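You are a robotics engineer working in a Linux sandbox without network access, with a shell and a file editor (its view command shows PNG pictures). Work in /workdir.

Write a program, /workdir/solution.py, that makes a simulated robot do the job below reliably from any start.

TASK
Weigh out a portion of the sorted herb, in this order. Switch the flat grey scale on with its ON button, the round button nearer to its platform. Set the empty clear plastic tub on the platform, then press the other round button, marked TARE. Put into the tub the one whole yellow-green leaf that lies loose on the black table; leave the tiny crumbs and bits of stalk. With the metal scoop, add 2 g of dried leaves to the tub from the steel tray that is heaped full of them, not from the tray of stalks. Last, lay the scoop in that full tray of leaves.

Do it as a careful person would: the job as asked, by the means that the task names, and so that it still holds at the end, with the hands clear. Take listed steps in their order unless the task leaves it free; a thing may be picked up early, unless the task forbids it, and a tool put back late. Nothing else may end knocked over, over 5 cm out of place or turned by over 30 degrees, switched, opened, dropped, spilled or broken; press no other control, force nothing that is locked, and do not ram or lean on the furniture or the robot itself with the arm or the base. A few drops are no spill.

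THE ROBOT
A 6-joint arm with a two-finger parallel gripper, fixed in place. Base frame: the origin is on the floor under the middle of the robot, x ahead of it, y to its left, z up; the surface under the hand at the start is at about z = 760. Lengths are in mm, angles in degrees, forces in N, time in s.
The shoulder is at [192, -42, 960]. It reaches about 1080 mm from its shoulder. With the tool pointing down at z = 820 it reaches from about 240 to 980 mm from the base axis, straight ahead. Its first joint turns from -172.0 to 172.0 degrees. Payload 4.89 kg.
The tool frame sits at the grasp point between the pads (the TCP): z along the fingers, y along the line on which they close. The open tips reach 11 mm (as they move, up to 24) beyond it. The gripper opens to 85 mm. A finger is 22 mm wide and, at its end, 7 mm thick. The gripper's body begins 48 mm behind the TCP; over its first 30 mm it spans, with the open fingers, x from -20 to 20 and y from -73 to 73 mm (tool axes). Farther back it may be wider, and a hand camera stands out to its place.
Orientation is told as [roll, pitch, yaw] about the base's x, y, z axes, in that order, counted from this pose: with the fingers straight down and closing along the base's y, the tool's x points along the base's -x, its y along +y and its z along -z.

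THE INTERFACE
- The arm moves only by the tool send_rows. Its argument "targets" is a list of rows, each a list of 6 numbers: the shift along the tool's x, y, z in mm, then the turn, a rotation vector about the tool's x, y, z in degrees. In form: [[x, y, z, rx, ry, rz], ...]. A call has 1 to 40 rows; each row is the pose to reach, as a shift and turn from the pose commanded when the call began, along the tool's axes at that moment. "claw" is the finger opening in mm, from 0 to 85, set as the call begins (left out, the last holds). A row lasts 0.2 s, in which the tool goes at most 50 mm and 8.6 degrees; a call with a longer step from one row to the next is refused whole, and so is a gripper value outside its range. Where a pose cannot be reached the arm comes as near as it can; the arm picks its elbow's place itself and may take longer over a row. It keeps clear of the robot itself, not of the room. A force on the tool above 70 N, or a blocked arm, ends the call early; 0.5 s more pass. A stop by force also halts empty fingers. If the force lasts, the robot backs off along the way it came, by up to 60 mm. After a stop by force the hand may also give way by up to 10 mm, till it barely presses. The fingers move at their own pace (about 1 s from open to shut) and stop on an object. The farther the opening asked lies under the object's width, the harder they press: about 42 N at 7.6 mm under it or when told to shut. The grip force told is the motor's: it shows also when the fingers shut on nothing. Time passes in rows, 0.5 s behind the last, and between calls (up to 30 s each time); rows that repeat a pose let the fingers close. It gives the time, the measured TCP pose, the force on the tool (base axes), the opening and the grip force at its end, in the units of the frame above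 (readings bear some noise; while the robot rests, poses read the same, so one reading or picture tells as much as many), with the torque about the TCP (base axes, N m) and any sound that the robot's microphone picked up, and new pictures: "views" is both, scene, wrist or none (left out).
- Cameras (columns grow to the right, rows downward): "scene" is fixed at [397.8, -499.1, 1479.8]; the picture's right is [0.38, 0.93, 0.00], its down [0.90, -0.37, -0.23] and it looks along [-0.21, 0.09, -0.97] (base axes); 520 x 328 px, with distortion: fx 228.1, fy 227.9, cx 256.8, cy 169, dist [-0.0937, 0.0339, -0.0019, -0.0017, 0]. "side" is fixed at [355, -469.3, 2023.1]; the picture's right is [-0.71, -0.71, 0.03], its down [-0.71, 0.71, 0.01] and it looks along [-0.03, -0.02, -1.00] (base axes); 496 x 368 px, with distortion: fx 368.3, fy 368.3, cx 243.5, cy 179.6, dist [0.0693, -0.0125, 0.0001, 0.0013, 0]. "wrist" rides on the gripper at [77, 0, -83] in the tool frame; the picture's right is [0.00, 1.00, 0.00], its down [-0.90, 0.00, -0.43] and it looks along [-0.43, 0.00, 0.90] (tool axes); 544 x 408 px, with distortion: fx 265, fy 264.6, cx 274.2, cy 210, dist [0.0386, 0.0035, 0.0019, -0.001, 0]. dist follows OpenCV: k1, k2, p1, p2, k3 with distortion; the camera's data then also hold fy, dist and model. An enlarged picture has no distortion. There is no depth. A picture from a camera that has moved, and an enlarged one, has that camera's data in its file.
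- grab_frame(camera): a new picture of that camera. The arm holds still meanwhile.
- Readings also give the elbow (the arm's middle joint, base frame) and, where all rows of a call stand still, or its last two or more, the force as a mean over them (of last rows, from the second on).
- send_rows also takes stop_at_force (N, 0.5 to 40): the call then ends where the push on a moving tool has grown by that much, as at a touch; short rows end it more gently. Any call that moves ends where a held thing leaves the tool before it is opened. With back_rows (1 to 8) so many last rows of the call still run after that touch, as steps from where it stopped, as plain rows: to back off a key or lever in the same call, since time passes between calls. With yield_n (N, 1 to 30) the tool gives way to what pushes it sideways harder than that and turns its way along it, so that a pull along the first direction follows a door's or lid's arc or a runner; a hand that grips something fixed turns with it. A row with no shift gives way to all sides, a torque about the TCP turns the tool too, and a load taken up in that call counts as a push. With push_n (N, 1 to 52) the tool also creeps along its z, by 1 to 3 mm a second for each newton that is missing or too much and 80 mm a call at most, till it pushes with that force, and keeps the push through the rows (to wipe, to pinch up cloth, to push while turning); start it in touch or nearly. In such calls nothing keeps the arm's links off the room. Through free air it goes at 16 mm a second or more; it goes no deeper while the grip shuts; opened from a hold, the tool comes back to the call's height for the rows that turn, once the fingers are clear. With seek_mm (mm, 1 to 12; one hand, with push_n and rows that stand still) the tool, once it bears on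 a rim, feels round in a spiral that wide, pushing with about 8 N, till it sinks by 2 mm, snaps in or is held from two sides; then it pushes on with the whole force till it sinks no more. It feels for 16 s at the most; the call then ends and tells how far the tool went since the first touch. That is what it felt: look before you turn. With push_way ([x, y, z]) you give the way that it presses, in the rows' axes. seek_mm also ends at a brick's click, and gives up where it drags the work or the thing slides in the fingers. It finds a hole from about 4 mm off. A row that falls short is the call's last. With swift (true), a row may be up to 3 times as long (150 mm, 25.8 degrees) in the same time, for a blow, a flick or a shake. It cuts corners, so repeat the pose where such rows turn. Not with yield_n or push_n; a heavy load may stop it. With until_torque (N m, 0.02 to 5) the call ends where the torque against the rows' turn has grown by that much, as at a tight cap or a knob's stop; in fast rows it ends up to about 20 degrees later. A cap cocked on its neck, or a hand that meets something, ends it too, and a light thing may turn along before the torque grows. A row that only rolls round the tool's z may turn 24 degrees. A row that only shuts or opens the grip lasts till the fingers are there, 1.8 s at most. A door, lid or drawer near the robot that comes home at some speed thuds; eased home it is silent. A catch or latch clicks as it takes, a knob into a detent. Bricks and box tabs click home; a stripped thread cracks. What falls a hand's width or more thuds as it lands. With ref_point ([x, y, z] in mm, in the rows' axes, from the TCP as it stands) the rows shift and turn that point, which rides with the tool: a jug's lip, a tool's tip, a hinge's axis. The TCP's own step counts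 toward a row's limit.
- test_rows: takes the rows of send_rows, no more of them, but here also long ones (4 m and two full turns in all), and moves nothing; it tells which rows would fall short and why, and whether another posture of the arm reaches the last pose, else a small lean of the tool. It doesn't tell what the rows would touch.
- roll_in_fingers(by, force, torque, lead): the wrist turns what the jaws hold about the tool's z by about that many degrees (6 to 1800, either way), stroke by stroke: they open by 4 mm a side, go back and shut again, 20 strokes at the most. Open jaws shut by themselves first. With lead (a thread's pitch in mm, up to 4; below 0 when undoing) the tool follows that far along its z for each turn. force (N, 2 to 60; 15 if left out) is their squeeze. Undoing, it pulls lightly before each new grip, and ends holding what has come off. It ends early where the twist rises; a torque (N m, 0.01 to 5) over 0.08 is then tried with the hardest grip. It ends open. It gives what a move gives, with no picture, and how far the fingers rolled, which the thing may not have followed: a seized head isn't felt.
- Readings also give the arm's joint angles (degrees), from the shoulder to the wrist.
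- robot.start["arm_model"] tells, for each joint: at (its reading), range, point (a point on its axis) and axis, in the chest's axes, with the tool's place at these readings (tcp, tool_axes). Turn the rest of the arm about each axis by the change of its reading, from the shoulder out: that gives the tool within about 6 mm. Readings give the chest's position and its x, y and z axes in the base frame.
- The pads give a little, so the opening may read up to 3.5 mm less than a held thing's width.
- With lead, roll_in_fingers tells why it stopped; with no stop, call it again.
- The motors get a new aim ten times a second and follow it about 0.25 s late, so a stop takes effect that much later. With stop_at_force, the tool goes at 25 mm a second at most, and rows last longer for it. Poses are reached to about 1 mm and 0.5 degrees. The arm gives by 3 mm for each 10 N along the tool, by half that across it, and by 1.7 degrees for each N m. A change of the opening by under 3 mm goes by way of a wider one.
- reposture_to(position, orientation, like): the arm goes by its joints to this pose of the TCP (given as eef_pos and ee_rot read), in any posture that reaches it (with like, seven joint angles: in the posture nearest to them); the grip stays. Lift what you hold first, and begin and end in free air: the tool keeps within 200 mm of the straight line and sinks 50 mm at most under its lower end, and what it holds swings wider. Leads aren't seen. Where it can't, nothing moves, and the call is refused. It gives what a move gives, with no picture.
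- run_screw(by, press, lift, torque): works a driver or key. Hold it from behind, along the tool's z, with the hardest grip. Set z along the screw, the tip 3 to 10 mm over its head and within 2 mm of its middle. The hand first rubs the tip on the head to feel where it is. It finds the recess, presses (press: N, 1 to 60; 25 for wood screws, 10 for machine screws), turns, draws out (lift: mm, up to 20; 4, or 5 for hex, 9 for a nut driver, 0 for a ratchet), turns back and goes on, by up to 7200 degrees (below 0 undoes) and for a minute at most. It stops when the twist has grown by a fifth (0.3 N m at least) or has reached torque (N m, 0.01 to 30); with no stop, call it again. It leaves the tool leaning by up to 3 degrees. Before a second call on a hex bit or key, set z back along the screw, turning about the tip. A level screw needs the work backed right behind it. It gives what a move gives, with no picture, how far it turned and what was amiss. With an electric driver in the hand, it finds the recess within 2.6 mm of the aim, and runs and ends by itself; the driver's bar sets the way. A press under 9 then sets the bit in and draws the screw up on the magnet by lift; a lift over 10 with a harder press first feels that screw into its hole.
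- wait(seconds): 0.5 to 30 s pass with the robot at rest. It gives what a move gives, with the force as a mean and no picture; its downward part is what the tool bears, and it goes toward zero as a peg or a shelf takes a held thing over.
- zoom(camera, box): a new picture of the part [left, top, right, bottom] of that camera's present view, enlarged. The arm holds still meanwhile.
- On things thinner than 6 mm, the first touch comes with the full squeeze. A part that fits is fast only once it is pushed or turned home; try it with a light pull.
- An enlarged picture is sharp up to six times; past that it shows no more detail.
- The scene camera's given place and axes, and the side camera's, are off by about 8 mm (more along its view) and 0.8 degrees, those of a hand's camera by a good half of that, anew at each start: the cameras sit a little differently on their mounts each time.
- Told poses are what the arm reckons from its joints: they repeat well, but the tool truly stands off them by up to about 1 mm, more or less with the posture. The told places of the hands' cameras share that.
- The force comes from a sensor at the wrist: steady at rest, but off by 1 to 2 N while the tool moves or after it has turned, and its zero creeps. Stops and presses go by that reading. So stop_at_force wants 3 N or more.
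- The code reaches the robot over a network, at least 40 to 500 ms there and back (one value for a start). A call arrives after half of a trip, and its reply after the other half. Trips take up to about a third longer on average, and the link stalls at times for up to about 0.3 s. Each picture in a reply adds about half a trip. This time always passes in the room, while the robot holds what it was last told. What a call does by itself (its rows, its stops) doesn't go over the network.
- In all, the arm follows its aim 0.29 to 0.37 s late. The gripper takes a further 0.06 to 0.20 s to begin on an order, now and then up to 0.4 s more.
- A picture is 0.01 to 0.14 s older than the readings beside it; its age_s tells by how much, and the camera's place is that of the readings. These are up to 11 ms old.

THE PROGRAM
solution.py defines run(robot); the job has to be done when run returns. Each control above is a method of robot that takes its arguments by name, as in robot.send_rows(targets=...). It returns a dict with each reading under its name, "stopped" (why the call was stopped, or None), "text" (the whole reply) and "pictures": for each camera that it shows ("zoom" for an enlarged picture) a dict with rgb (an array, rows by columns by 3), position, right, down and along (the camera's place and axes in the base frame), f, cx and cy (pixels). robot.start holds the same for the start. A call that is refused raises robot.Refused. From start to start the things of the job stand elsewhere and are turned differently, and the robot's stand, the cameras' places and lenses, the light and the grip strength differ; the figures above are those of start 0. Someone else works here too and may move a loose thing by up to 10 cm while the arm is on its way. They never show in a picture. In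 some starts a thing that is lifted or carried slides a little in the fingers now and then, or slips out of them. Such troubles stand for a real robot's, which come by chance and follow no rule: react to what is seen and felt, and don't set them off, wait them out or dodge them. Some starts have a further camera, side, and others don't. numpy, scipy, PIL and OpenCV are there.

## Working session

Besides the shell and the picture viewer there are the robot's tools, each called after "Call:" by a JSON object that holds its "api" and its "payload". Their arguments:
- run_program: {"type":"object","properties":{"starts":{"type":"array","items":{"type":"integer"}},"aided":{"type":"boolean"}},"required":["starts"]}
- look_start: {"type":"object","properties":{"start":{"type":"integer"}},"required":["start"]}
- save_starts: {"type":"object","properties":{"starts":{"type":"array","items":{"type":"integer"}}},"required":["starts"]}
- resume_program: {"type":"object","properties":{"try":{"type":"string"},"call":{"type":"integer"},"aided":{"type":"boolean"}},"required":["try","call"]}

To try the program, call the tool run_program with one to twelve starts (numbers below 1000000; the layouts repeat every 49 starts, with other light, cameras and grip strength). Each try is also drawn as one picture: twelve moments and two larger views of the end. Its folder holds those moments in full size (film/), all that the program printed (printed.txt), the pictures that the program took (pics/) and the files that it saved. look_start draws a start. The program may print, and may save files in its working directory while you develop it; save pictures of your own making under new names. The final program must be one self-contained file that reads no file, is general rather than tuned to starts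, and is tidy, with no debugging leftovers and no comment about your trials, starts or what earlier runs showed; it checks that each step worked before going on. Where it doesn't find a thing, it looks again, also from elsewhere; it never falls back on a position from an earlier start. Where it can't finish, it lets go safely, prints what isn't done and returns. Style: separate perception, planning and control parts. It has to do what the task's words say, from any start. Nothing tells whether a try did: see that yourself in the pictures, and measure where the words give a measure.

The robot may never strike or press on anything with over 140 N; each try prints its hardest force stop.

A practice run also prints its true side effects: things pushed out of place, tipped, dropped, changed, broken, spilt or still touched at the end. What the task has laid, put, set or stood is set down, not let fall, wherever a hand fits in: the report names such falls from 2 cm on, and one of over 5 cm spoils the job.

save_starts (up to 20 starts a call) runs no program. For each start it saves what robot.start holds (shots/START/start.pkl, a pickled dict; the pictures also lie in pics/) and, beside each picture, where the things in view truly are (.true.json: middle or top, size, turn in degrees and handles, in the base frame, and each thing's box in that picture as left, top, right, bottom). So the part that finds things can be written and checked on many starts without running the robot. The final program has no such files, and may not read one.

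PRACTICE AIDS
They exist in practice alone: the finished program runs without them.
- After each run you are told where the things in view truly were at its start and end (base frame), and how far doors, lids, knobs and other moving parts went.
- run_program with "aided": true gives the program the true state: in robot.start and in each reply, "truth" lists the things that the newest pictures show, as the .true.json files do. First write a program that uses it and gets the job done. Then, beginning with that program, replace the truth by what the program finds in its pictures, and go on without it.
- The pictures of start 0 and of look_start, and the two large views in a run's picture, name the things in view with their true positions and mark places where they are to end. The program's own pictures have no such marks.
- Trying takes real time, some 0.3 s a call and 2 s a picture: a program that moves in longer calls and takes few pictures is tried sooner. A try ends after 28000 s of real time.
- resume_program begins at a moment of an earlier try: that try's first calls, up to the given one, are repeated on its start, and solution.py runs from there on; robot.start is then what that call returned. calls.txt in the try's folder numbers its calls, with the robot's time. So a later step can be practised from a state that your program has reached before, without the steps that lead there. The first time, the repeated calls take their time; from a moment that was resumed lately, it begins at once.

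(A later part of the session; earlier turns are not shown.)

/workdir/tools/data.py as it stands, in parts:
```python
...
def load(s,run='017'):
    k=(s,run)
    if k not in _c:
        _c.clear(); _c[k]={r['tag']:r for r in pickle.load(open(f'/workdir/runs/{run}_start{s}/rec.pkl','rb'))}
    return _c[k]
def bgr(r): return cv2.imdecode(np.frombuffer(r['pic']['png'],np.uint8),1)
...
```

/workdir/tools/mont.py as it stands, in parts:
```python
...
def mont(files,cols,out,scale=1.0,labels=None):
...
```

View /workdir/view/a.png

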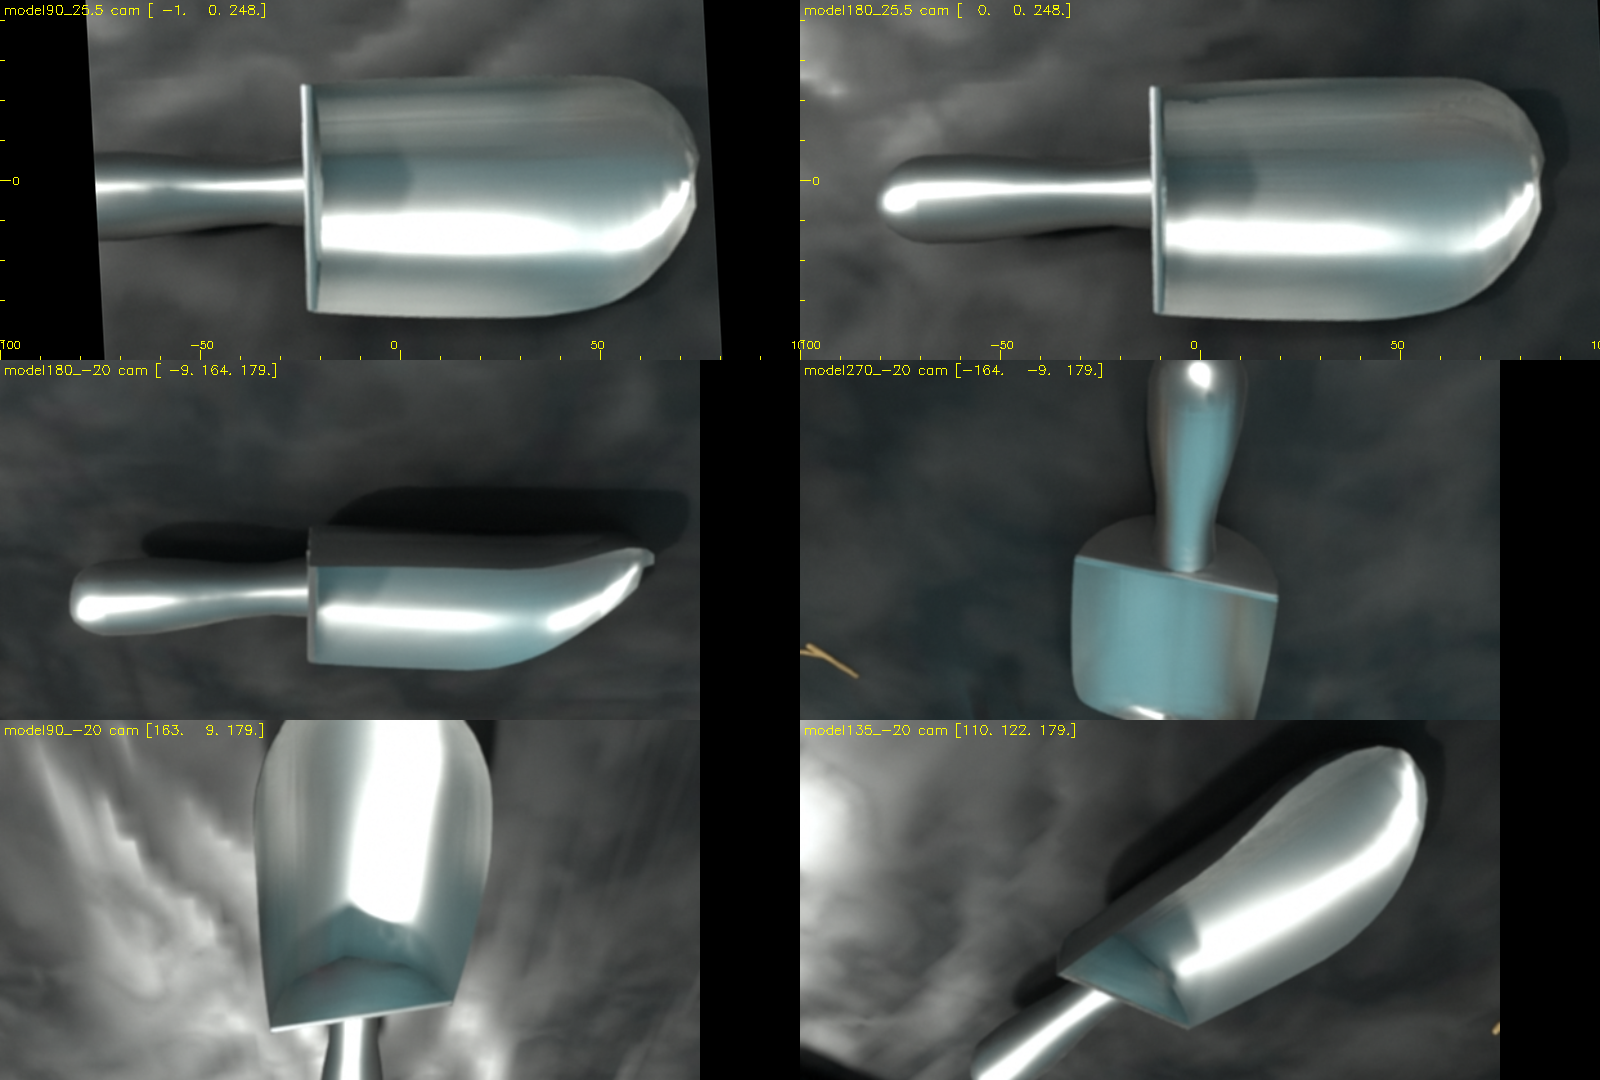

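```bash
cd /workdir && ls . src dev tools && cat src/a_geometry.py && cat src/d_control.py
```

```text
.:
dev
pics
runs
shots
solution.py
src
start0
tools
view

dev:
aid.py
e1.py
e10.py
e11.py
e12.py
e13.py
e14.py
e15.py
e16.py
e2.py
e3.py
e4.py
e5.py
e6.py
e7.py
e8.py
e9.py
lib0.py

src:
a_geometry.py
d_control.py

tools:
data.py
ikscan.py
mont.py
rect.py
summ.py
tri.py
"""Weighs out 2 g of dried herb: scale on, tub on it, tare, one leaf, scooped leaves, scoop into the tray.

Lengths are in mm, angles in degrees, forces in N and masses in g, all in the robot's base frame.
"""
from dataclasses import dataclass, field, replace

import cv2
import numpy as np
from scipy.optimize import least_squares
from scipy.spatial.transform import Rotation

# ======================================================================================================
# Geometry
# ======================================================================================================

TABLE_Z = 760.0
UP = np.array([0.0, 0.0, 1.0])
TOOL_DOWN = np.diag([-1.0, 1.0, -1.0])
LENS_IN_TOOL = np.array([77.0, 0.0, -83.0])
LENS_SLANT = 25.5


class StepFailed(Exception):
    """A step of the job could not be brought to its end."""


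def turn(axes, degrees):
    return Rotation.from_euler(axes, degrees, degrees=True).as_matrix()


def wrap(angle, period=360.0):
    return (angle + period / 2) % period - period / 2


def toward(heading):
    return np.array([np.cos(np.radians(heading)), np.sin(np.radians(heading)), 0.0])


def heading_of(vector):
    return float(np.degrees(np.arctan2(vector[1], vector[0])))


def tool_axes(heading, lean=0.0, roll=0.0):
    """Tool pointing down with its camera side toward `heading`; `lean` swings the fingertips that way."""
    return turn("z", heading + 180) @ TOOL_DOWN @ turn("y", lean) @ turn("x", roll)


def pose_of(reply):
    return np.array(reply["eef_pos"], float), turn("xyz", reply["ee_rot"]) @ TOOL_DOWN


@dataclass
class Place:
    """Where an upright thing stands: its origin, its heading and how well it matched its model."""
    x: float
    y: float
    z: float
    yaw: float
    score: float = 0.0

    @property
    def origin(self):
        return np.array([self.x, self.y, self.z])

    def at(self, local):
        return np.asarray(local, float) @ turn("z", self.yaw).T + self.origin

    def local(self, point):
        return (np.asarray(point, float) - self.origin) @ turn("z", self.yaw)

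    def distance(self, other):
        return float(np.hypot(self.x - other.x, self.y - other.y))


# ======================================================================================================
# Control
# ======================================================================================================

class Kinematics:
    """The arm's joints, from the model that the robot tells at the start."""

    def __init__(self, start):
        model = start["arm_model"]
        self.used = [k for k, axis in enumerate(model["axis"]) if np.linalg.norm(axis) > 0.5]
        chest, axes = np.array(start["chest position"]), np.array(start["chest axes"])
        self.points = np.array(model["point"])[self.used] @ axes + chest
        self.axes = np.array(model["axis"])[self.used] @ axes
        self.limits = np.array(model["range"])[self.used]
        self.rest = np.array(model["at"])[self.used]
        self.tcp = np.array(model["tcp"]) @ axes + chest
        self.tool = Rotation.from_matrix((np.array(model["tool_axes"]) @ axes).T).as_matrix()

    def forward(self, joints):
        spin, shift, points, axes = np.eye(3), np.zeros(3), [], []
        for point, axis, angle in zip(self.points, self.axes, np.radians(joints - self.rest)):
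            points.append(spin @ point + shift)
            axes.append(spin @ axis)
            step = cv2.Rodrigues(axis * angle)[0]
            spin, shift = spin @ step, shift + spin @ (point - step @ point)
        return spin @ self.tcp + shift, spin @ self.tool, np.array(points), np.array(axes)

    def follow(self, joints, poses):
        """Joint angles at the end of a path, and its least room to a joint limit (negative: out of reach)."""
        room = np.inf
        for position, axes in poses:
            for _ in range(12):
                tcp, tool, pivots, spins = self.forward(joints)
                error = np.r_[position - tcp, 300 * cv2.Rodrigues(axes @ tool.T)[0].ravel()]
                if np.linalg.norm(error) < 0.5:
                    break
                jacobian = np.vstack([np.cross(spins, tcp - pivots).T, 300 * spins.T])
                step = np.linalg.solve(jacobian.T @ jacobian + 25 * np.eye(len(joints)), jacobian.T @ error)
                joints = joints + np.clip(np.degrees(step), -15, 15)
            else:
                room = min(room, -np.linalg.norm(error))
            room = min(room, np.min(joints - self.limits[:, 0]), np.min(self.limits[:, 1] - joints))
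        return joints, room


class Dropped(Exception):
    """What the fingers held has left them."""


class Arm:
    """Moves the tool between poses in the base frame and keeps track of the commanded pose."""

    MAX_ROWS = 40

    def __init__(self, robot):
        self.robot = robot
        self.kinematics = Kinematics(robot.start)
        self.reply = robot.start
        self.position, self.axes = pose_of(robot.start)

    @property
    def joints(self):
        return np.array(self.reply["joint angles"], float)[self.kinematics.used]

    @property
    def width(self):
        return self.reply["width"]

    def _line(self, position, axes, speed, spin, pivot=(0, 0, 0), long_way=False, ease=False):
        """Poses from the present one to the given one; the point `pivot` of the tool goes straight."""
        relative = Rotation.from_matrix(axes @ self.axes.T).as_quat()
        twist = wrap(2 * np.degrees(np.arctan2(relative[2], relative[3])))
        swing = Rotation.from_matrix(turn("z", -twist) @ axes @ self.axes.T).as_rotvec()
        if long_way:
            twist -= np.copysign(360.0, twist)
        begin, end = self.position + self.axes @ pivot, position + axes @ pivot
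        angle = np.hypot(twist, np.degrees(np.linalg.norm(swing)))
        way = np.linalg.norm(end - begin) + np.radians(angle) * np.linalg.norm(pivot)
        count = max(1, int(np.ceil(max(way / speed, angle / spin) * (np.pi / 2 if ease else 1))))
        parts = np.arange(1, count + 1) / count
        poses = []
        for part in (1 - np.cos(np.pi * parts)) / 2 if ease else parts:
            now = turn("z", twist * part) @ Rotation.from_rotvec(swing * part).as_matrix() @ self.axes
            poses.append((begin + (end - begin) * part - now @ pivot, now))
        return poses

    def _best_way(self, position, axes, pivot=(0, 0, 0)):
        """Whether to turn the long way round, and the room that the joints have on the better way."""
        rooms = []
        for long_way in (False, True):
            if long_way and np.trace(axes.T @ self.axes) > 2.9:
                break
            path = self._line(position, axes, 80, 15, pivot, long_way)
            rooms.append(self.kinematics.follow(self.joints, path)[1])
            if rooms[-1] > 0:
                break
        long_way = bool(rooms[-1] > 0) and len(rooms) == 2
        return long_way, rooms[long_way]

    def room(self, position, axes):
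        """How far the joints stay from their limits on the way to a pose; negative if it is out of reach."""
        return self._best_way(np.asarray(position, float), axes)[1]

    def send(self, poses, views=None, **options):
        """Runs through the poses; returns whether it got to the last one."""
        for first in range(0, len(poses), self.MAX_ROWS):
            batch = poses[first:first + self.MAX_ROWS]
            rows = [np.r_[self.axes.T @ (position - self.position),
                          Rotation.from_matrix(self.axes.T @ axes).as_rotvec(degrees=True)].tolist()
                    for position, axes in batch]
            if views and first + self.MAX_ROWS >= len(poses):
                options["views"] = views
            self.reply = self.robot.send_rows(targets=rows, **options)
            if self.reply["stopped"]:
                self._after_stop([(self.position, self.axes)] + batch)
                return False
            self.position, self.axes = batch[-1]
        self._mend_drift()
        return True

    def _after_stop(self, path):
        why = self.reply["stopped"]
        self.position, self.axes = pose_of(self.reply)
        if "left the tool" in why:
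            raise Dropped()
        if "row's line" in why:
            nearest = []
            for (begin, _), (end, axes) in zip(path, path[1:]):
                step = end - begin
                point = begin + step * np.clip((self.position - begin) @ step / max(step @ step, 1e-9), 0, 1)
                nearest.append((np.linalg.norm(point - self.position), point, axes))
            _, self.position, self.axes = min(nearest, key=lambda entry: entry[0])

    def _mend_drift(self):
        position, axes = pose_of(self.reply)
        astray = np.linalg.norm(position - self.position) > 2 or np.trace(axes.T @ self.axes) < 2.9997
        if astray and np.linalg.norm(self.reply["wrist_force"][:2]) < 4 and abs(self.reply["wrist_force"][2]) < 4:
            self.position, self.axes = position, axes

    def move(self, position, axes=None, speed=45.0, spin=8.0, pivot=(0, 0, 0), ease=False, **options):
        """Goes to a pose at `speed` mm and `spin` degrees a row; returns whether it got there."""
        position, axes = np.asarray(position, float), self.axes if axes is None else axes
        long_way, _ = self._best_way(position, axes, pivot)
        return self.send(self._line(position, axes, speed, spin, pivot, long_way, ease), **options)

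    def shift(self, offset, **options):
        return self.move(self.position + offset, **options)

    def touch(self, offset, force, speed=2.0):
        """Moves slowly by at most `offset`; returns whether the tool met something."""
        return not self.shift(offset, speed=speed, stop_at_force=force)

    def grip(self, opening):
        self.send([(self.position, self.axes)] * 2, claw=opening)
        return self.width

    def pause(self, seconds):
        self.reply = self.robot.wait(seconds=seconds)

    def heard(self, sound):
        return any(line.startswith("heard") and sound in line for line in self.reply["text"].splitlines())
```

```bash
cd /workdir && cat dev/aid.py dev/e15.py tools/data.py tools/rect.py tools/mont.py
```

```text
import pickle, time
class Spy:
    def __init__(s,robot):
        s.r=robot; s.start=robot.start; s.Refused=robot.Refused; s.T={}; s.note(robot.start); s.n=0
    def note(s,r):
        for t in r.get('truth') or []: s.T[t['name']+('_top' if 'top' in t else '')]=t
        return r
    def __getattr__(s,k):
        def f(**kw):
            s.n+=1; r=s.note(getattr(s.r,k)(**kw))
            if r.get('stopped'): log('   stop:',r['stopped'][:90],r['eef_pos'],r['wrist_force'])
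            return r
        return f
def brief(a,t=''):
    r=a.reply; print(t,r['time_s'],r['eef_pos'],r['ee_rot'],'F',r['wrist_force'],'w',r['width'],r['gripper_force'],r.get('heard',''))
def lookpose(at,heading,dist,lean=25.5):
    R=tool_axes(heading,lean); return np.array(at)-R@np.array([-.43,0,.903])*dist-R@LENS_IN_TOOL,R
def boxat(robot,a,pt,half):
    p=a.reply['pictures']['wrist']; d=np.array(pt)-p['position']; z=d@p['along']
    u=p['cx']+p['f']*(d@p['right'])/z; v=p['cy']+p['f']*(d@p['down'])/z; h=half*p['f']/z
    b=[max(0,u-h*4/3),max(0,v-h),min(544,u+h*4/3),min(408,v+h)]
    return robot.zoom(camera='wrist',box=[int(x) for x in b])
LOG=open('log.txt','w')
def log(*a):
    LOG.write(' '.join(str(x) for x in a)+'\n'); LOG.flush()
def fixedzoom(robot,cam,pt,half):
    p=robot.start['pictures'][cam]; d=np.array(pt)-p['position']; z=d@p['along']
    x,y=d@p['right']/z,d@p['down']/z; r2=x*x+y*y; k=1+p['dist'][0]*r2+p['dist'][1]*r2*r2
    u=p['cx']+p['f']*x*k; v=p['cy']+p['f']*y*k; h=half*p['f']/z; H,W=p['rgb'].shape[:2]
    return robot.zoom(camera=cam,box=[int(t) for t in (max(0,u-h*1.3),max(0,v-h),min(W,u+h*1.3),min(H,v+h))])
def keep(name,r,cam):
    cv2.imwrite(name+'.png',r['pictures'][cam]['rgb'][...,::-1])
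def prelim(robot,a,T,L=12,tare=True):
    top=np.array(T['scale platform_top']['top']); ty=T['scale platform_top']['yaw']+90
    S=Place(*top[:2],760,ty)
    a.move([*a.position[:2],1050])
    def press(b):
        a.move(b+[0,0,110],tool_axes(ty+90),claw=0); a.move(b+[0,0,30]); a.touch([0,0,-15],6); a.shift([0,0,110])
    press(S.at([-98,-15,19]))
    tub=np.array(T['weighing tub']['centre']); yaw=T['weighing tub']['yaw']
    n=yaw if abs(wrap(yaw-ty-180))<90 else yaw+180
    g=tub+toward(n)*70; g[2]=805
    R=tool_axes(n-90,0,-13)
    a.move(g+[0,0,120],R,claw=36); a.move(g-R[:,2]*40); a.move(g,speed=10); a.grip(0)
    a.shift([0,0,80],speed=15)
    Rz=turn('z',wrap(ty+180-n)); g2=top+toward(ty+180)*71; g2[2]=805+21
    a.move(g2+[0,0,59],Rz@R,speed=30); a.move(g2+[0,0,10],speed=15); a.touch([0,0,-16],3)
    a.grip(30); a.shift(-a.axes[:,2]*60,speed=15); a.shift([0,0,50])
    if tare: press(S.at([-119,-15,19]))
    for k in range(4):
        sc=T['tea scoop']; c=np.array(sc['centre']); c[2]=760; dr=wrap(sc['yaw']+180)
        R=tool_axes(dr,L); h=c-toward(dr)*(29+23.5*np.sin(np.radians(L))+11*np.cos(np.radians(L))-0.6)+[0,0,28]
        log('grasp room',a.room(h+[0,0,130],R),a.room(h,R))
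        a.move(h+[0,0,130 if k==0 else 60],R,claw=36,views='wrist')
        if k>0 and np.linalg.norm(np.array(T['tea scoop']['centre'][:2])-c[:2])<3: break
        if k>0: a.shift([0,0,70],views='wrist'); log('moved',T['tea scoop'])
    keep('pregrasp',a.reply,'wrist')
    a.move(h,speed=10,stop_at_force=5); a.grip(24)
    a.shift(toward(dr)*10,speed=2); a.grip(0); a.shift([0,0,130],speed=15)
    a.move(S.at([150,250,170]),tool_axes(ty+90,L),speed=35,spin=7,views='wrist'); keep('held',a.reply,'wrist')
    return S,ty
REC=[]
def rec(tag,robot,a,r=None,cam='wrist'):
    r=r or a.reply; p=dict(r['pictures'][cam]); p['png']=cv2.imencode('.png',p.pop('rgb')[...,::-1])[1].tobytes()
    REC.append(dict(tag=tag,pic=p,eef_pos=a.reply['eef_pos'],ee_rot=a.reply['ee_rot'],width=a.reply['width'],truth=dict(robot.T),keys=list(r.keys())))
    pickle.dump(REC,open('rec.pkl','wb'))
def above(at,heading,h,lean=12.5):
    R=tool_axes(heading,lean); return np.array([at[0],at[1],760+h])-R@LENS_IN_TOOL,R
def run(robot):
    robot=Spy(robot); a=Arm(robot); T=robot.T
    def see(tag,p,R=None,zoom=None,**kw):
        R=a.axes if R is None else R
        room=a.room(p,R)
        if room<3: log('tight',tag,room)
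        a.move(p,R,views='wrist',**kw); rec(tag,robot,a)
        for k,(pt,half) in enumerate(zoom or []):
            try: rec(f'{tag}_z{k}',robot,a,boxat(robot,a,pt,half),'zoom')
            except robot.Refused as e: log('zoom refused',tag,e)
    rec('start',robot,a,robot.start)
    az=heading_of(a.position); a.move([*a.position[:2],1150])
    for k in (0,55,-55): see(f'pan{k}',toward(az)*520+[0,0,1150],tool_axes(az+180+k))
    top=np.array(T['scale platform_top']['top']); ty=T['scale platform_top']['yaw']+90
    S=Place(*top[:2],760,ty); sz=[(S.at([-31,0,20]),135)]
    see('cal270',*above(S.at([-31,0,0]),ty+270,320),zoom=sz)
    see('right',*above(S.at([-90,-230,0]),ty+180,480))
    see('mid',*above(S.at([-90,90,0]),ty+180,480),zoom=sz)
    see('left',*above(S.at([-90,380,0]),ty+180,480))
    see('back',*above(S.at([60,200,0]),ty+180,450,0))
    see('cal90',*above(S.at([-31,0,0]),ty+90,320),zoom=sz)
    dz=[(S.at([-108,33,19]),45)]
    def press(b,tag):
        see(tag+'_before',b+[0,0,110],tool_axes(ty+90),claw=0,zoom=dz); a.move(b+[0,0,30]); a.touch([0,0,-15],6); log(a.reply.get('heard'))
        see(tag+'_after',b+[0,0,110],zoom=dz)
    press(S.at([-98,-15,19]),'on')
    a.shift([0,0,60],claw=85)
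    see('tub_top',*above(T['weighing tub']['centre'],ty+180,330))
    for k in range(3):
        tub=np.array(T['weighing tub']['centre']); yaw=T['weighing tub']['yaw']
        n=yaw if abs(wrap(yaw-ty-180))<90 else yaw+180
        g=tub+toward(n)*70; g[2]=805; R=tool_axes(n-90,0,-13)
        see(f'tub_pre{k}',g-R[:,2]*110,R,claw=36)
        if np.linalg.norm(T['weighing tub']['centre']-tub)<2: break
    a.move(g-R[:,2]*40); see('tub_at',g,speed=10); a.grip(0)
    see('tub_lift',a.position+[0,0,55],speed=15); log('tub',a.width,a.reply['wrist_force'],a.reply['moment'])
    Rz=turn('z',wrap(ty+180-n)); g2=top+toward(ty+180)*71; g2[2]=805+21
    see('tub_over',g2+[0,0,34],Rz@R,speed=30); a.move(g2+[0,0,10],speed=15); a.touch([0,0,-16],3)
    a.grip(30); a.shift(-a.axes[:,2]*60,speed=15)
    see('tub_on',*above(S.at([-31,0,0]),ty+90,320),claw=85,zoom=dz)
    press(S.at([-119,-15,19]),'tare')
    for k in range(3):
        lf=np.array(T['stemmed leaf']['centre']); yaw=T['stemmed leaf']['yaw']; hd=yaw if abs(wrap(yaw-ty-170))<90 else yaw+180
        if k==0: see('leaf_top',lf+[0,0,150],tool_axes(hd),claw=40)
        see(f'leaf_pre{k}',lf+[0,0,85],tool_axes(hd),claw=40)
        if np.linalg.norm(T['stemmed leaf']['centre']-lf)<2: break
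    a.move([*lf[:2],792]); a.touch([0,0,-14],4); a.shift([0,0,3]); a.grip(20); log('leaf',a.width,a.reply['gripper_force'])
    see('leaf_lift',a.position+[0,0,75],speed=15)
    a.move(S.at([0,-40,100]),tool_axes(ty+90),speed=30); a.move(S.at([0,-40,51]),speed=10); a.grip(40); a.shift([0,0,70],speed=20)
    see('leaf_in',*above(S.at([-31,0,0]),ty+90,320),claw=85,zoom=[(S.at([-30,0,23]),90)])
    def grasp(L,tag):
        for k in range(3):
            sc=T['tea scoop']; c=np.array(sc['centre']); c[2]=760; dr=wrap(sc['yaw']+180)
            h=c-toward(dr)*(28.4+23.5*np.sin(np.radians(L))+11*np.cos(np.radians(L)))+[0,0,28]
            for off in (0,6,-6,12,-12):
                R=tool_axes(dr+off,L)
                if a.room(h+[0,0,130],R)>3: break
            if k==0: see(tag+'_top',h+[0,0,150],R,claw=36,zoom=[(c+[0,0,15],100)])
            see(f'{tag}_pre{k}',h+[0,0,60],R,claw=36)
            if np.linalg.norm(np.array(T['tea scoop']['centre'][:2])-c[:2])<2: break
        a.move(h,speed=10,stop_at_force=5); a.grip(24)
        a.shift(toward(dr)*10,speed=2); a.grip(0); log(tag,L,off,a.width); return dr+off
    sc=T['tea scoop']; c=np.array(sc['centre']); dr=wrap(sc['yaw']+180)
    see('scoop_high',*above(c,ty+180,330))
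    if int(robot.start['eef_pos'][0]) in (328,555):
        for hd in (270,225,180,135,90):
            for lean in (25.5,-20):
                see(f'model{hd}_{lean}',*lookpose(c,ty+hd,230,lean),zoom=[(c,80)])
        a.shift([0,0,80])
    wrist=c-toward(dr)*170; d=lambda p:np.linalg.norm(S.local(p)[:2])
    if d(wrist)>max(400,d(c)) or np.hypot(*wrist[:2])<330:
        hd=grasp(0,'upright'); a.shift([0,0,50],speed=15)
        z=a.position[2]; a.move([*S.at([-40,240,0])[:2],z],tool_axes(ty+90),speed=30); a.shift([0,0,-42],speed=15); a.touch([0,0,-12],3); a.grip(36)
        see('swung',a.position+[0,0,110])
    grasp(30,'scoop'); see('scoop_lift',a.position+[0,0,100],speed=15)
    G=turn('x',-12)@tool_axes(0,30); tip=G.T@np.array([122.5,0,-21])
    def pose(t,pitch,roll=0,hd=90):
        R=turn('z',ty+hd)@turn('y',pitch)@turn('x',roll)@G
        return t-R@tip,R
    see('held_tray',*pose(S.at([210,330,200]),-5),speed=35,spin=7); rec('held_tray_z',robot,a,robot.zoom(camera='wrist',box=[110,0,440,248]),'zoom')
    see('held_tray2',*pose(S.at([240,330,200]),-5)); rec('held_tray2_z',robot,a,robot.zoom(camera='wrist',box=[110,0,440,248]),'zoom')
    see('held_look',*pose(S.at([35,75,290]),0,-14),speed=35,spin=7,zoom=[(S.at([-45,0,23]),100)])
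    a.move(*pose(S.at([-40,360,100]),0)); a.move(*pose(S.at([-40,360,12]),0),speed=10); a.grip(36); a.shift([0,0,100]); a.move(a.position+[0,0,100],tool_axes(ty+90,70))
import pickle,cv2,numpy as np,sys,glob
sys.path.insert(0,'/workdir/tools'); from mont import mont
_c={}
def load(s,run='017'):
    k=(s,run)
    if k not in _c:
        _c.clear(); _c[k]={r['tag']:r for r in pickle.load(open(f'/workdir/runs/{run}_start{s}/rec.pkl','rb'))}
    return _c[k]
def bgr(r): return cv2.imdecode(np.frombuffer(r['pic']['png'],np.uint8),1)
def pic(r):
    p=dict(r['pic']); p['rgb']=bgr(r)[...,::-1].copy(); return p
STARTS=(0,1,2,3,4,6,9,12,17,18,19,27)
exec(open('/workdir/tools/data.py').read()); exec(open('/workdir/src/a_geometry.py').read())
def proj(p,P):
    d=P-p['position']; z=d@p['along']; x=d@p['right']/z; y=d@p['down']/z
    if 'dist' in p:
        k1,k2,p1,p2,k3=p['dist']; r=x*x+y*y; k=1+k1*r+k2*r*r
        x,y=x*k+2*p1*x*y+p2*(r+2*x*x),y*k+p1*(r+2*y*y)+2*p2*x*y
    return np.stack([p['cx']+p['f']*x,p['cy']+p.get('fy',p['f'])*y],-1)
def ortho(r,place,z,hx,hy,res,cx=0,grid=10):
    xs=np.arange(-hx,hx,res)+cx; ys=np.arange(hy,-hy,-res); X,Y=np.meshgrid(xs,ys)
    uv=proj(r['pic'],place.at(np.stack([X,Y,X*0+z],-1))).astype(np.float32)
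    im=cv2.remap(bgr(r),uv[...,0],uv[...,1],cv2.INTER_CUBIC)
    for x in range(-300,300,grid):
        u=int(round((x-xs[0])/res)); v=int(round((ys[0]-x)/res)); L=10 if x%50==0 else 4
        cv2.line(im,(u,im.shape[0]-L),(u,im.shape[0]),(0,255,255)); cv2.line(im,(0,v),(L,v),(0,255,255))
        if x%50==0: cv2.putText(im,str(x),(u-10,im.shape[0]-12),0,.35,(0,255,255)); cv2.putText(im,str(x),(12,v+4),0,.35,(0,255,255))
    return im
def scale_of(r):
    t=r['truth']['scale platform_top']; return Place(*t['top'][:2],760,t['yaw']+90)
def place_of(r,n,dyaw=0):
    t=r['truth'][n]; return Place(*t['centre'][:2],760,t['yaw']+dyaw)
import sys,cv2,numpy as np
def mont(files,cols,out,scale=1.0,labels=None):
    ims=[cv2.imread(f) if isinstance(f,str) else f for f in files]
    h=max(i.shape[0] for i in ims); w=max(i.shape[1] for i in ims)
    rows=(len(ims)+cols-1)//cols
    M=np.zeros((rows*h,cols*w,3),np.uint8)
    for k,i in enumerate(ims):
        i=i.copy()
        lab=labels[k] if labels else (files[k][-28:] if isinstance(files[k],str) else str(k))
        cv2.putText(i,lab,(3,14),0,0.45,(0,255,255),1)
        M[(k//cols)*h:(k//cols)*h+i.shape[0],(k%cols)*w:(k%cols)*w+i.shape[1]]=i
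    if scale!=1: M=cv2.resize(M,None,fx=scale,fy=scale,interpolation=cv2.INTER_AREA if scale<1 else cv2.INTER_CUBIC)
    cv2.imwrite(out,M)
if __name__=='__main__':
    mont(sys.argv[4:],int(sys.argv[1]),sys.argv[3],float(sys.argv[2]))
```

```bash
cd /workdir && cat dev/e14.py && cat > /tmp/v1.py <<'E'
exec(open('/workdir/tools/rect.py').read())
D=load(1)
print(list(D))
print(D['mid']['pic'].keys(), D['mid_z0']['pic'].keys())
for k,v in D['mid']['truth'].items(): print(k,v)
tags=['start','pan0','pan55','pan-55','cal270','right','mid','left','back','cal90','tub_top','tub_pre0']
mont([bgr(D[t]) for t in tags],4,'view/a.png',0.85,tags)
E
python3 /tmp/v1.py
```

```text
def run(robot):
    robot=Spy(robot); a=Arm(robot); T=robot.T; L=30
    mode={328:0,579:1,522:2,462:3,271:4,494:5,516:6,555:7}[int(robot.start['eef_pos'][0])]
    robot.grab_frame(camera='side')
    S,ty=prelim(robot,a,T,L=L,tare=mode%4!=0); Y=Place(*S.at([260,294,0])[:2],760,ty)
    G=turn('x',-12)@tool_axes(0,L); tip=G.T@np.array([122.5,0,-21])
    def pose(t,pitch,roll=0,hd=90):
        R=turn('z',ty+hd)@turn('y',pitch)@turn('x',roll)@G
        return t-R@tip,R
    def go(t,pitch,roll=0,hd=90,**kw):
        p,R=pose(t,pitch,roll,hd)
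        room=round(a.room(p,R))
        ok=a.move(p,R,pivot=tip,**kw)
        log(S.local(t).round(),pitch,roll,room,a.width,a.reply['time_s'],a.reply['wrist_force'])
        return ok
    def shake(d,n=3,**kw):
        p,R=a.position,a.axes
        a.send([(p+np.array(d)*s,R) for s in [1,-1]*n+[0]],swift=True,**kw)
    for k,x in enumerate([-60,0,-95,-30,30]):
        hd=90; P=lambda y,z: Y.at([x,y,z])
        if mode in (0,1):
            v=8 if mode==0 else 1.6
            go(P(-50,110),35,speed=30,spin=6); go(P(-50,42),35,speed=20)
            go(P(-35,11),35,speed=min(v,5)); go(P(25,11),30,speed=v); go(P(35,50),0,speed=min(v*2,6),spin=3)
        elif mode==2:
            go(P(-40,110),25,speed=30,spin=6); go(P(-40,45),25,speed=20)
            go(P(-25,20),25,speed=3); go(P(55,20),22,speed=4); go(P(62,55),0,speed=4,spin=3)
        elif mode==3:
            go(P(-35,110),60,speed=30,spin=6); go(P(-35,42),60,speed=20)
            go(P(-35,4),60,speed=4,stop_at_force=4); go(P(0,5),30,speed=4,spin=2); go(P(30,5),25,speed=4); go(P(40,50),0,speed=5,spin=3)
        elif mode==4:
            go(P(-40,110),30,speed=30,spin=6); go(P(-40,45),30,speed=20)
            go(P(22,9),30,speed=4); go(P(45,18),15,speed=4,spin=2); go(P(55,55),-5,speed=5,spin=3)
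        elif mode==5:
            go(P(-45,110),28,speed=30,spin=6); go(P(-45,42),28,speed=20)
            a.send([pose(P(-20,16),28),pose(P(10,13),26),pose(P(40,15),22),pose(P(55,35),15),pose(P(58,55),8),pose(P(58,65),0)])
        elif mode==6:
            go(P(-50,110),30,speed=30,spin=6); go(P(-50,42),30,speed=20)
            a.send([pose(P(-50+i*2.5,max(11,42-i*3.5)),30,[0,7,14,7,0,-7,-14,-7][i%8]) for i in range(1,33)]); go(P(40,50),0,speed=5,spin=3)
        else:
            hd=25; y=[-20,20,-40,0,40][k]; P=lambda s,z: Y.at([0,y,z]+toward(hd)*s)
            go(P(-20,110),14,hd=hd,speed=30,spin=6); go(P(-20,45),14,hd=hd,speed=20)
            go(P(10,12),14,hd=hd,speed=3,stop_at_force=6); go(P(75,12),12,hd=hd,speed=4,stop_at_force=6); go(P(85,55),-5,hd=hd,speed=5,spin=3)
        go(Y.at([x*.5,60,150]),-35,speed=20,spin=6)
        shake(toward(ty+90)*25,views='wrist'); keep(f'c{k}_a_load',a.reply,'wrist')
        go(Y.at([x*.5,50,140]),-5,speed=20,spin=6)
        hd=105
        go(S.at([5,-10,130]),-5,speed=35,spin=6,ease=True)
        go(S.at([5,-20,85]),30,hd=97,speed=25,spin=7)
        go(S.at([5,-20,72]),65,hd=hd,speed=20,spin=5,views='wrist'); keep(f'c{k}_b_65',a.reply,'wrist')
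        go(S.at([5,-25,75]),115,hd=hd,speed=20,spin=5)
        d=toward(ty+hd); shake(d*10)
        go(S.at([0,0,130]),10,hd=92,speed=25,spin=7)
        go(S.at([35,75,290]),0,-14,speed=35,spin=7,views='wrist'); keep(f'c{k}_c_look',a.reply,'wrist')
        keep(f'c{k}_d_zoom',boxat(robot,a,S.at([-30,0,23]),90),'zoom')
    go(Y.at([-20,50,140]),0,speed=35,spin=6)
    go(Y.at([45,40,28]),8,hd=35,speed=25,spin=7); a.grip(35); a.shift([0,0,150],views='wrist'); keep('final_tray',a.reply,'wrist')
    R=tool_axes(ty+180,25.5); a.move(S.at([-30,0,260])-R@LENS_IN_TOOL,R,claw=85,views='wrist'); keep('final_wrist',a.reply,'wrist')
    keep('final_zoom',boxat(robot,a,S.at([-30,0,25]),105),'zoom')
['start', 'pan0', 'pan55', 'pan-55', 'cal270', 'cal270_z0', 'right', 'mid', 'mid_z0', 'left', 'back', 'cal90', 'cal90_z0', 'on_before', 'on_before_z0', 'on_after', 'on_after_z0', 'tub_top', 'tub_pre0', 'tub_at', 'tub_lift', 'tub_over', 'tub_on', 'tub_on_z0', 'tare_before', 'tare_before_z0', 'tare_after', 'tare_after_z0', 'leaf_top', 'leaf_pre0', 'leaf_lift', 'leaf_in', 'leaf_in_z0', 'scoop_high', 'scoop_top', 'scoop_top_z0', 'scoop_pre0', 'scoop_lift', 'held_tray', 'held_tray_z', 'held_tray2', 'held_tray2_z', 'held_look', 'held_look_z0']
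dict_keys(['position', 'right', 'down', 'along', 'f', 'cx', 'cy', 'fy', 'dist', 'model', 'age_s', 'png']) dict_keys(['position', 'right', 'down', 'along', 'f', 'cx', 'cy', 'age_s', 'png'])
scale power button {'name': 'scale power button', 'centre': [484.0, -315.0, 777.0], 'handles': [[484.0, -315.0, 779.0]], 'moves': 'slides', 'axis': [0.0, 0.0, -1.0], 'now': -0.0, 'shut_open': [0.0, 2.0]}
weighing tub {'name': 'weighing tub', 'centre': [484.0, -551.0, 782.0], 'size': [148.0, 188.0, 44.0], 'yaw': 96.0, 'tilt': 0, 'foot_top_z': [760.0, 804.0]}
scale platform_top {'name': 'scale platform', 'top': [581.0, -300.0, 781.0], 'size': [144.0, 150.0], 'yaw': -90.0}
scale tare button {'name': 'scale tare button', 'centre': [462.0, -315.0, 777.0], 'handles': [[462.0, -315.0, 779.0]], 'moves': 'slides', 'axis': [0.0, 0.0, -1.0], 'now': -0.0, 'shut_open': [0.0, 2.0]}
stemmed leaf {'name': 'stemmed leaf', 'centre': [605.0, -164.0, 763.0], 'size': [44.0, 26.0, 6.0], 'yaw': -108.0, 'tilt': 0, 'foot_top_z': [760.0, 766.0]}
tea scoop {'name': 'tea scoop', 'centre': [438.0, -159.0, 777.0], 'size': [169.0, 59.0, 35.0], 'yaw': -4.0, 'tilt': 0, 'foot_top_z': [760.0, 795.0], 'handles': [[488.0, -164.0, 780.0]]}
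herb tray {'name': 'herb tray', 'centre': [841.0, -6.0, 782.0], 'size': [226.0, 320.0, 45.0], 'yaw': -90.0, 'tilt': 0, 'foot_top_z': [760.0, 805.0]}
herb tray_top {'name': 'herb tray', 'top': [841.0, -6.0, 763.0], 'size': [170.0, 264.0], 'yaw': -90.0}
kitchen scale {'name': 'kitchen scale', 'centre': [550.0, -300.0, 770.0], 'size': [164.0, 232.0, 21.0], 'yaw': -90.0, 'tilt': 0, 'foot_top_z': [760.0, 781.0]}
small screw lid {'name': 'small screw lid', 'centre': [660.0, -640.0, 767.0], 'size': [76.0, 76.0, 14.0], 'yaw': -90.0, 'tilt': 0, 'foot_top_z': [760.0, 774.0]}
stalk end {'name': 'stalk end', 'centre': [652.0, -202.0, 761.0], 'size': [24.0, 9.0, 2.0], 'yaw': 60.0, 'tilt': 0, 'foot_top_z': [760.0, 762.0]}
leaf crumb {'name': 'leaf crumb', 'centre': [700.0, -380.0, 761.0], 'size': [8.0, 5.0, 1.0], 'yaw': -80.0, 'tilt': 0, 'foot_top_z': [760.0, 761.0]}
stalk tray {'name': 'stalk tray', 'centre': [866.0, -235.0, 782.0], 'size': [226.0, 320.0, 45.0], 'yaw': -90.0, 'tilt': 0, 'foot_top_z': [760.0, 805.0]}
open packing jar {'name': 'open packing jar', 'centre': [725.0, -715.0, 812.0], 'size': [76.0, 76.0, 105.0], 'yaw': -75.0, 'tilt': 0, 'foot_top_z': [760.0, 865.0]}
syrup pump {'name': 'syrup pump', 'centre': [903.0, -630.0, 924.0], 'handles': [[920.0, -630.0, 936.0]], 'moves': 'slides', 'axis': [0.0, 0.0, -1.0], 'now': -0.0, 'shut_open': [0.0, 13.0]}
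```

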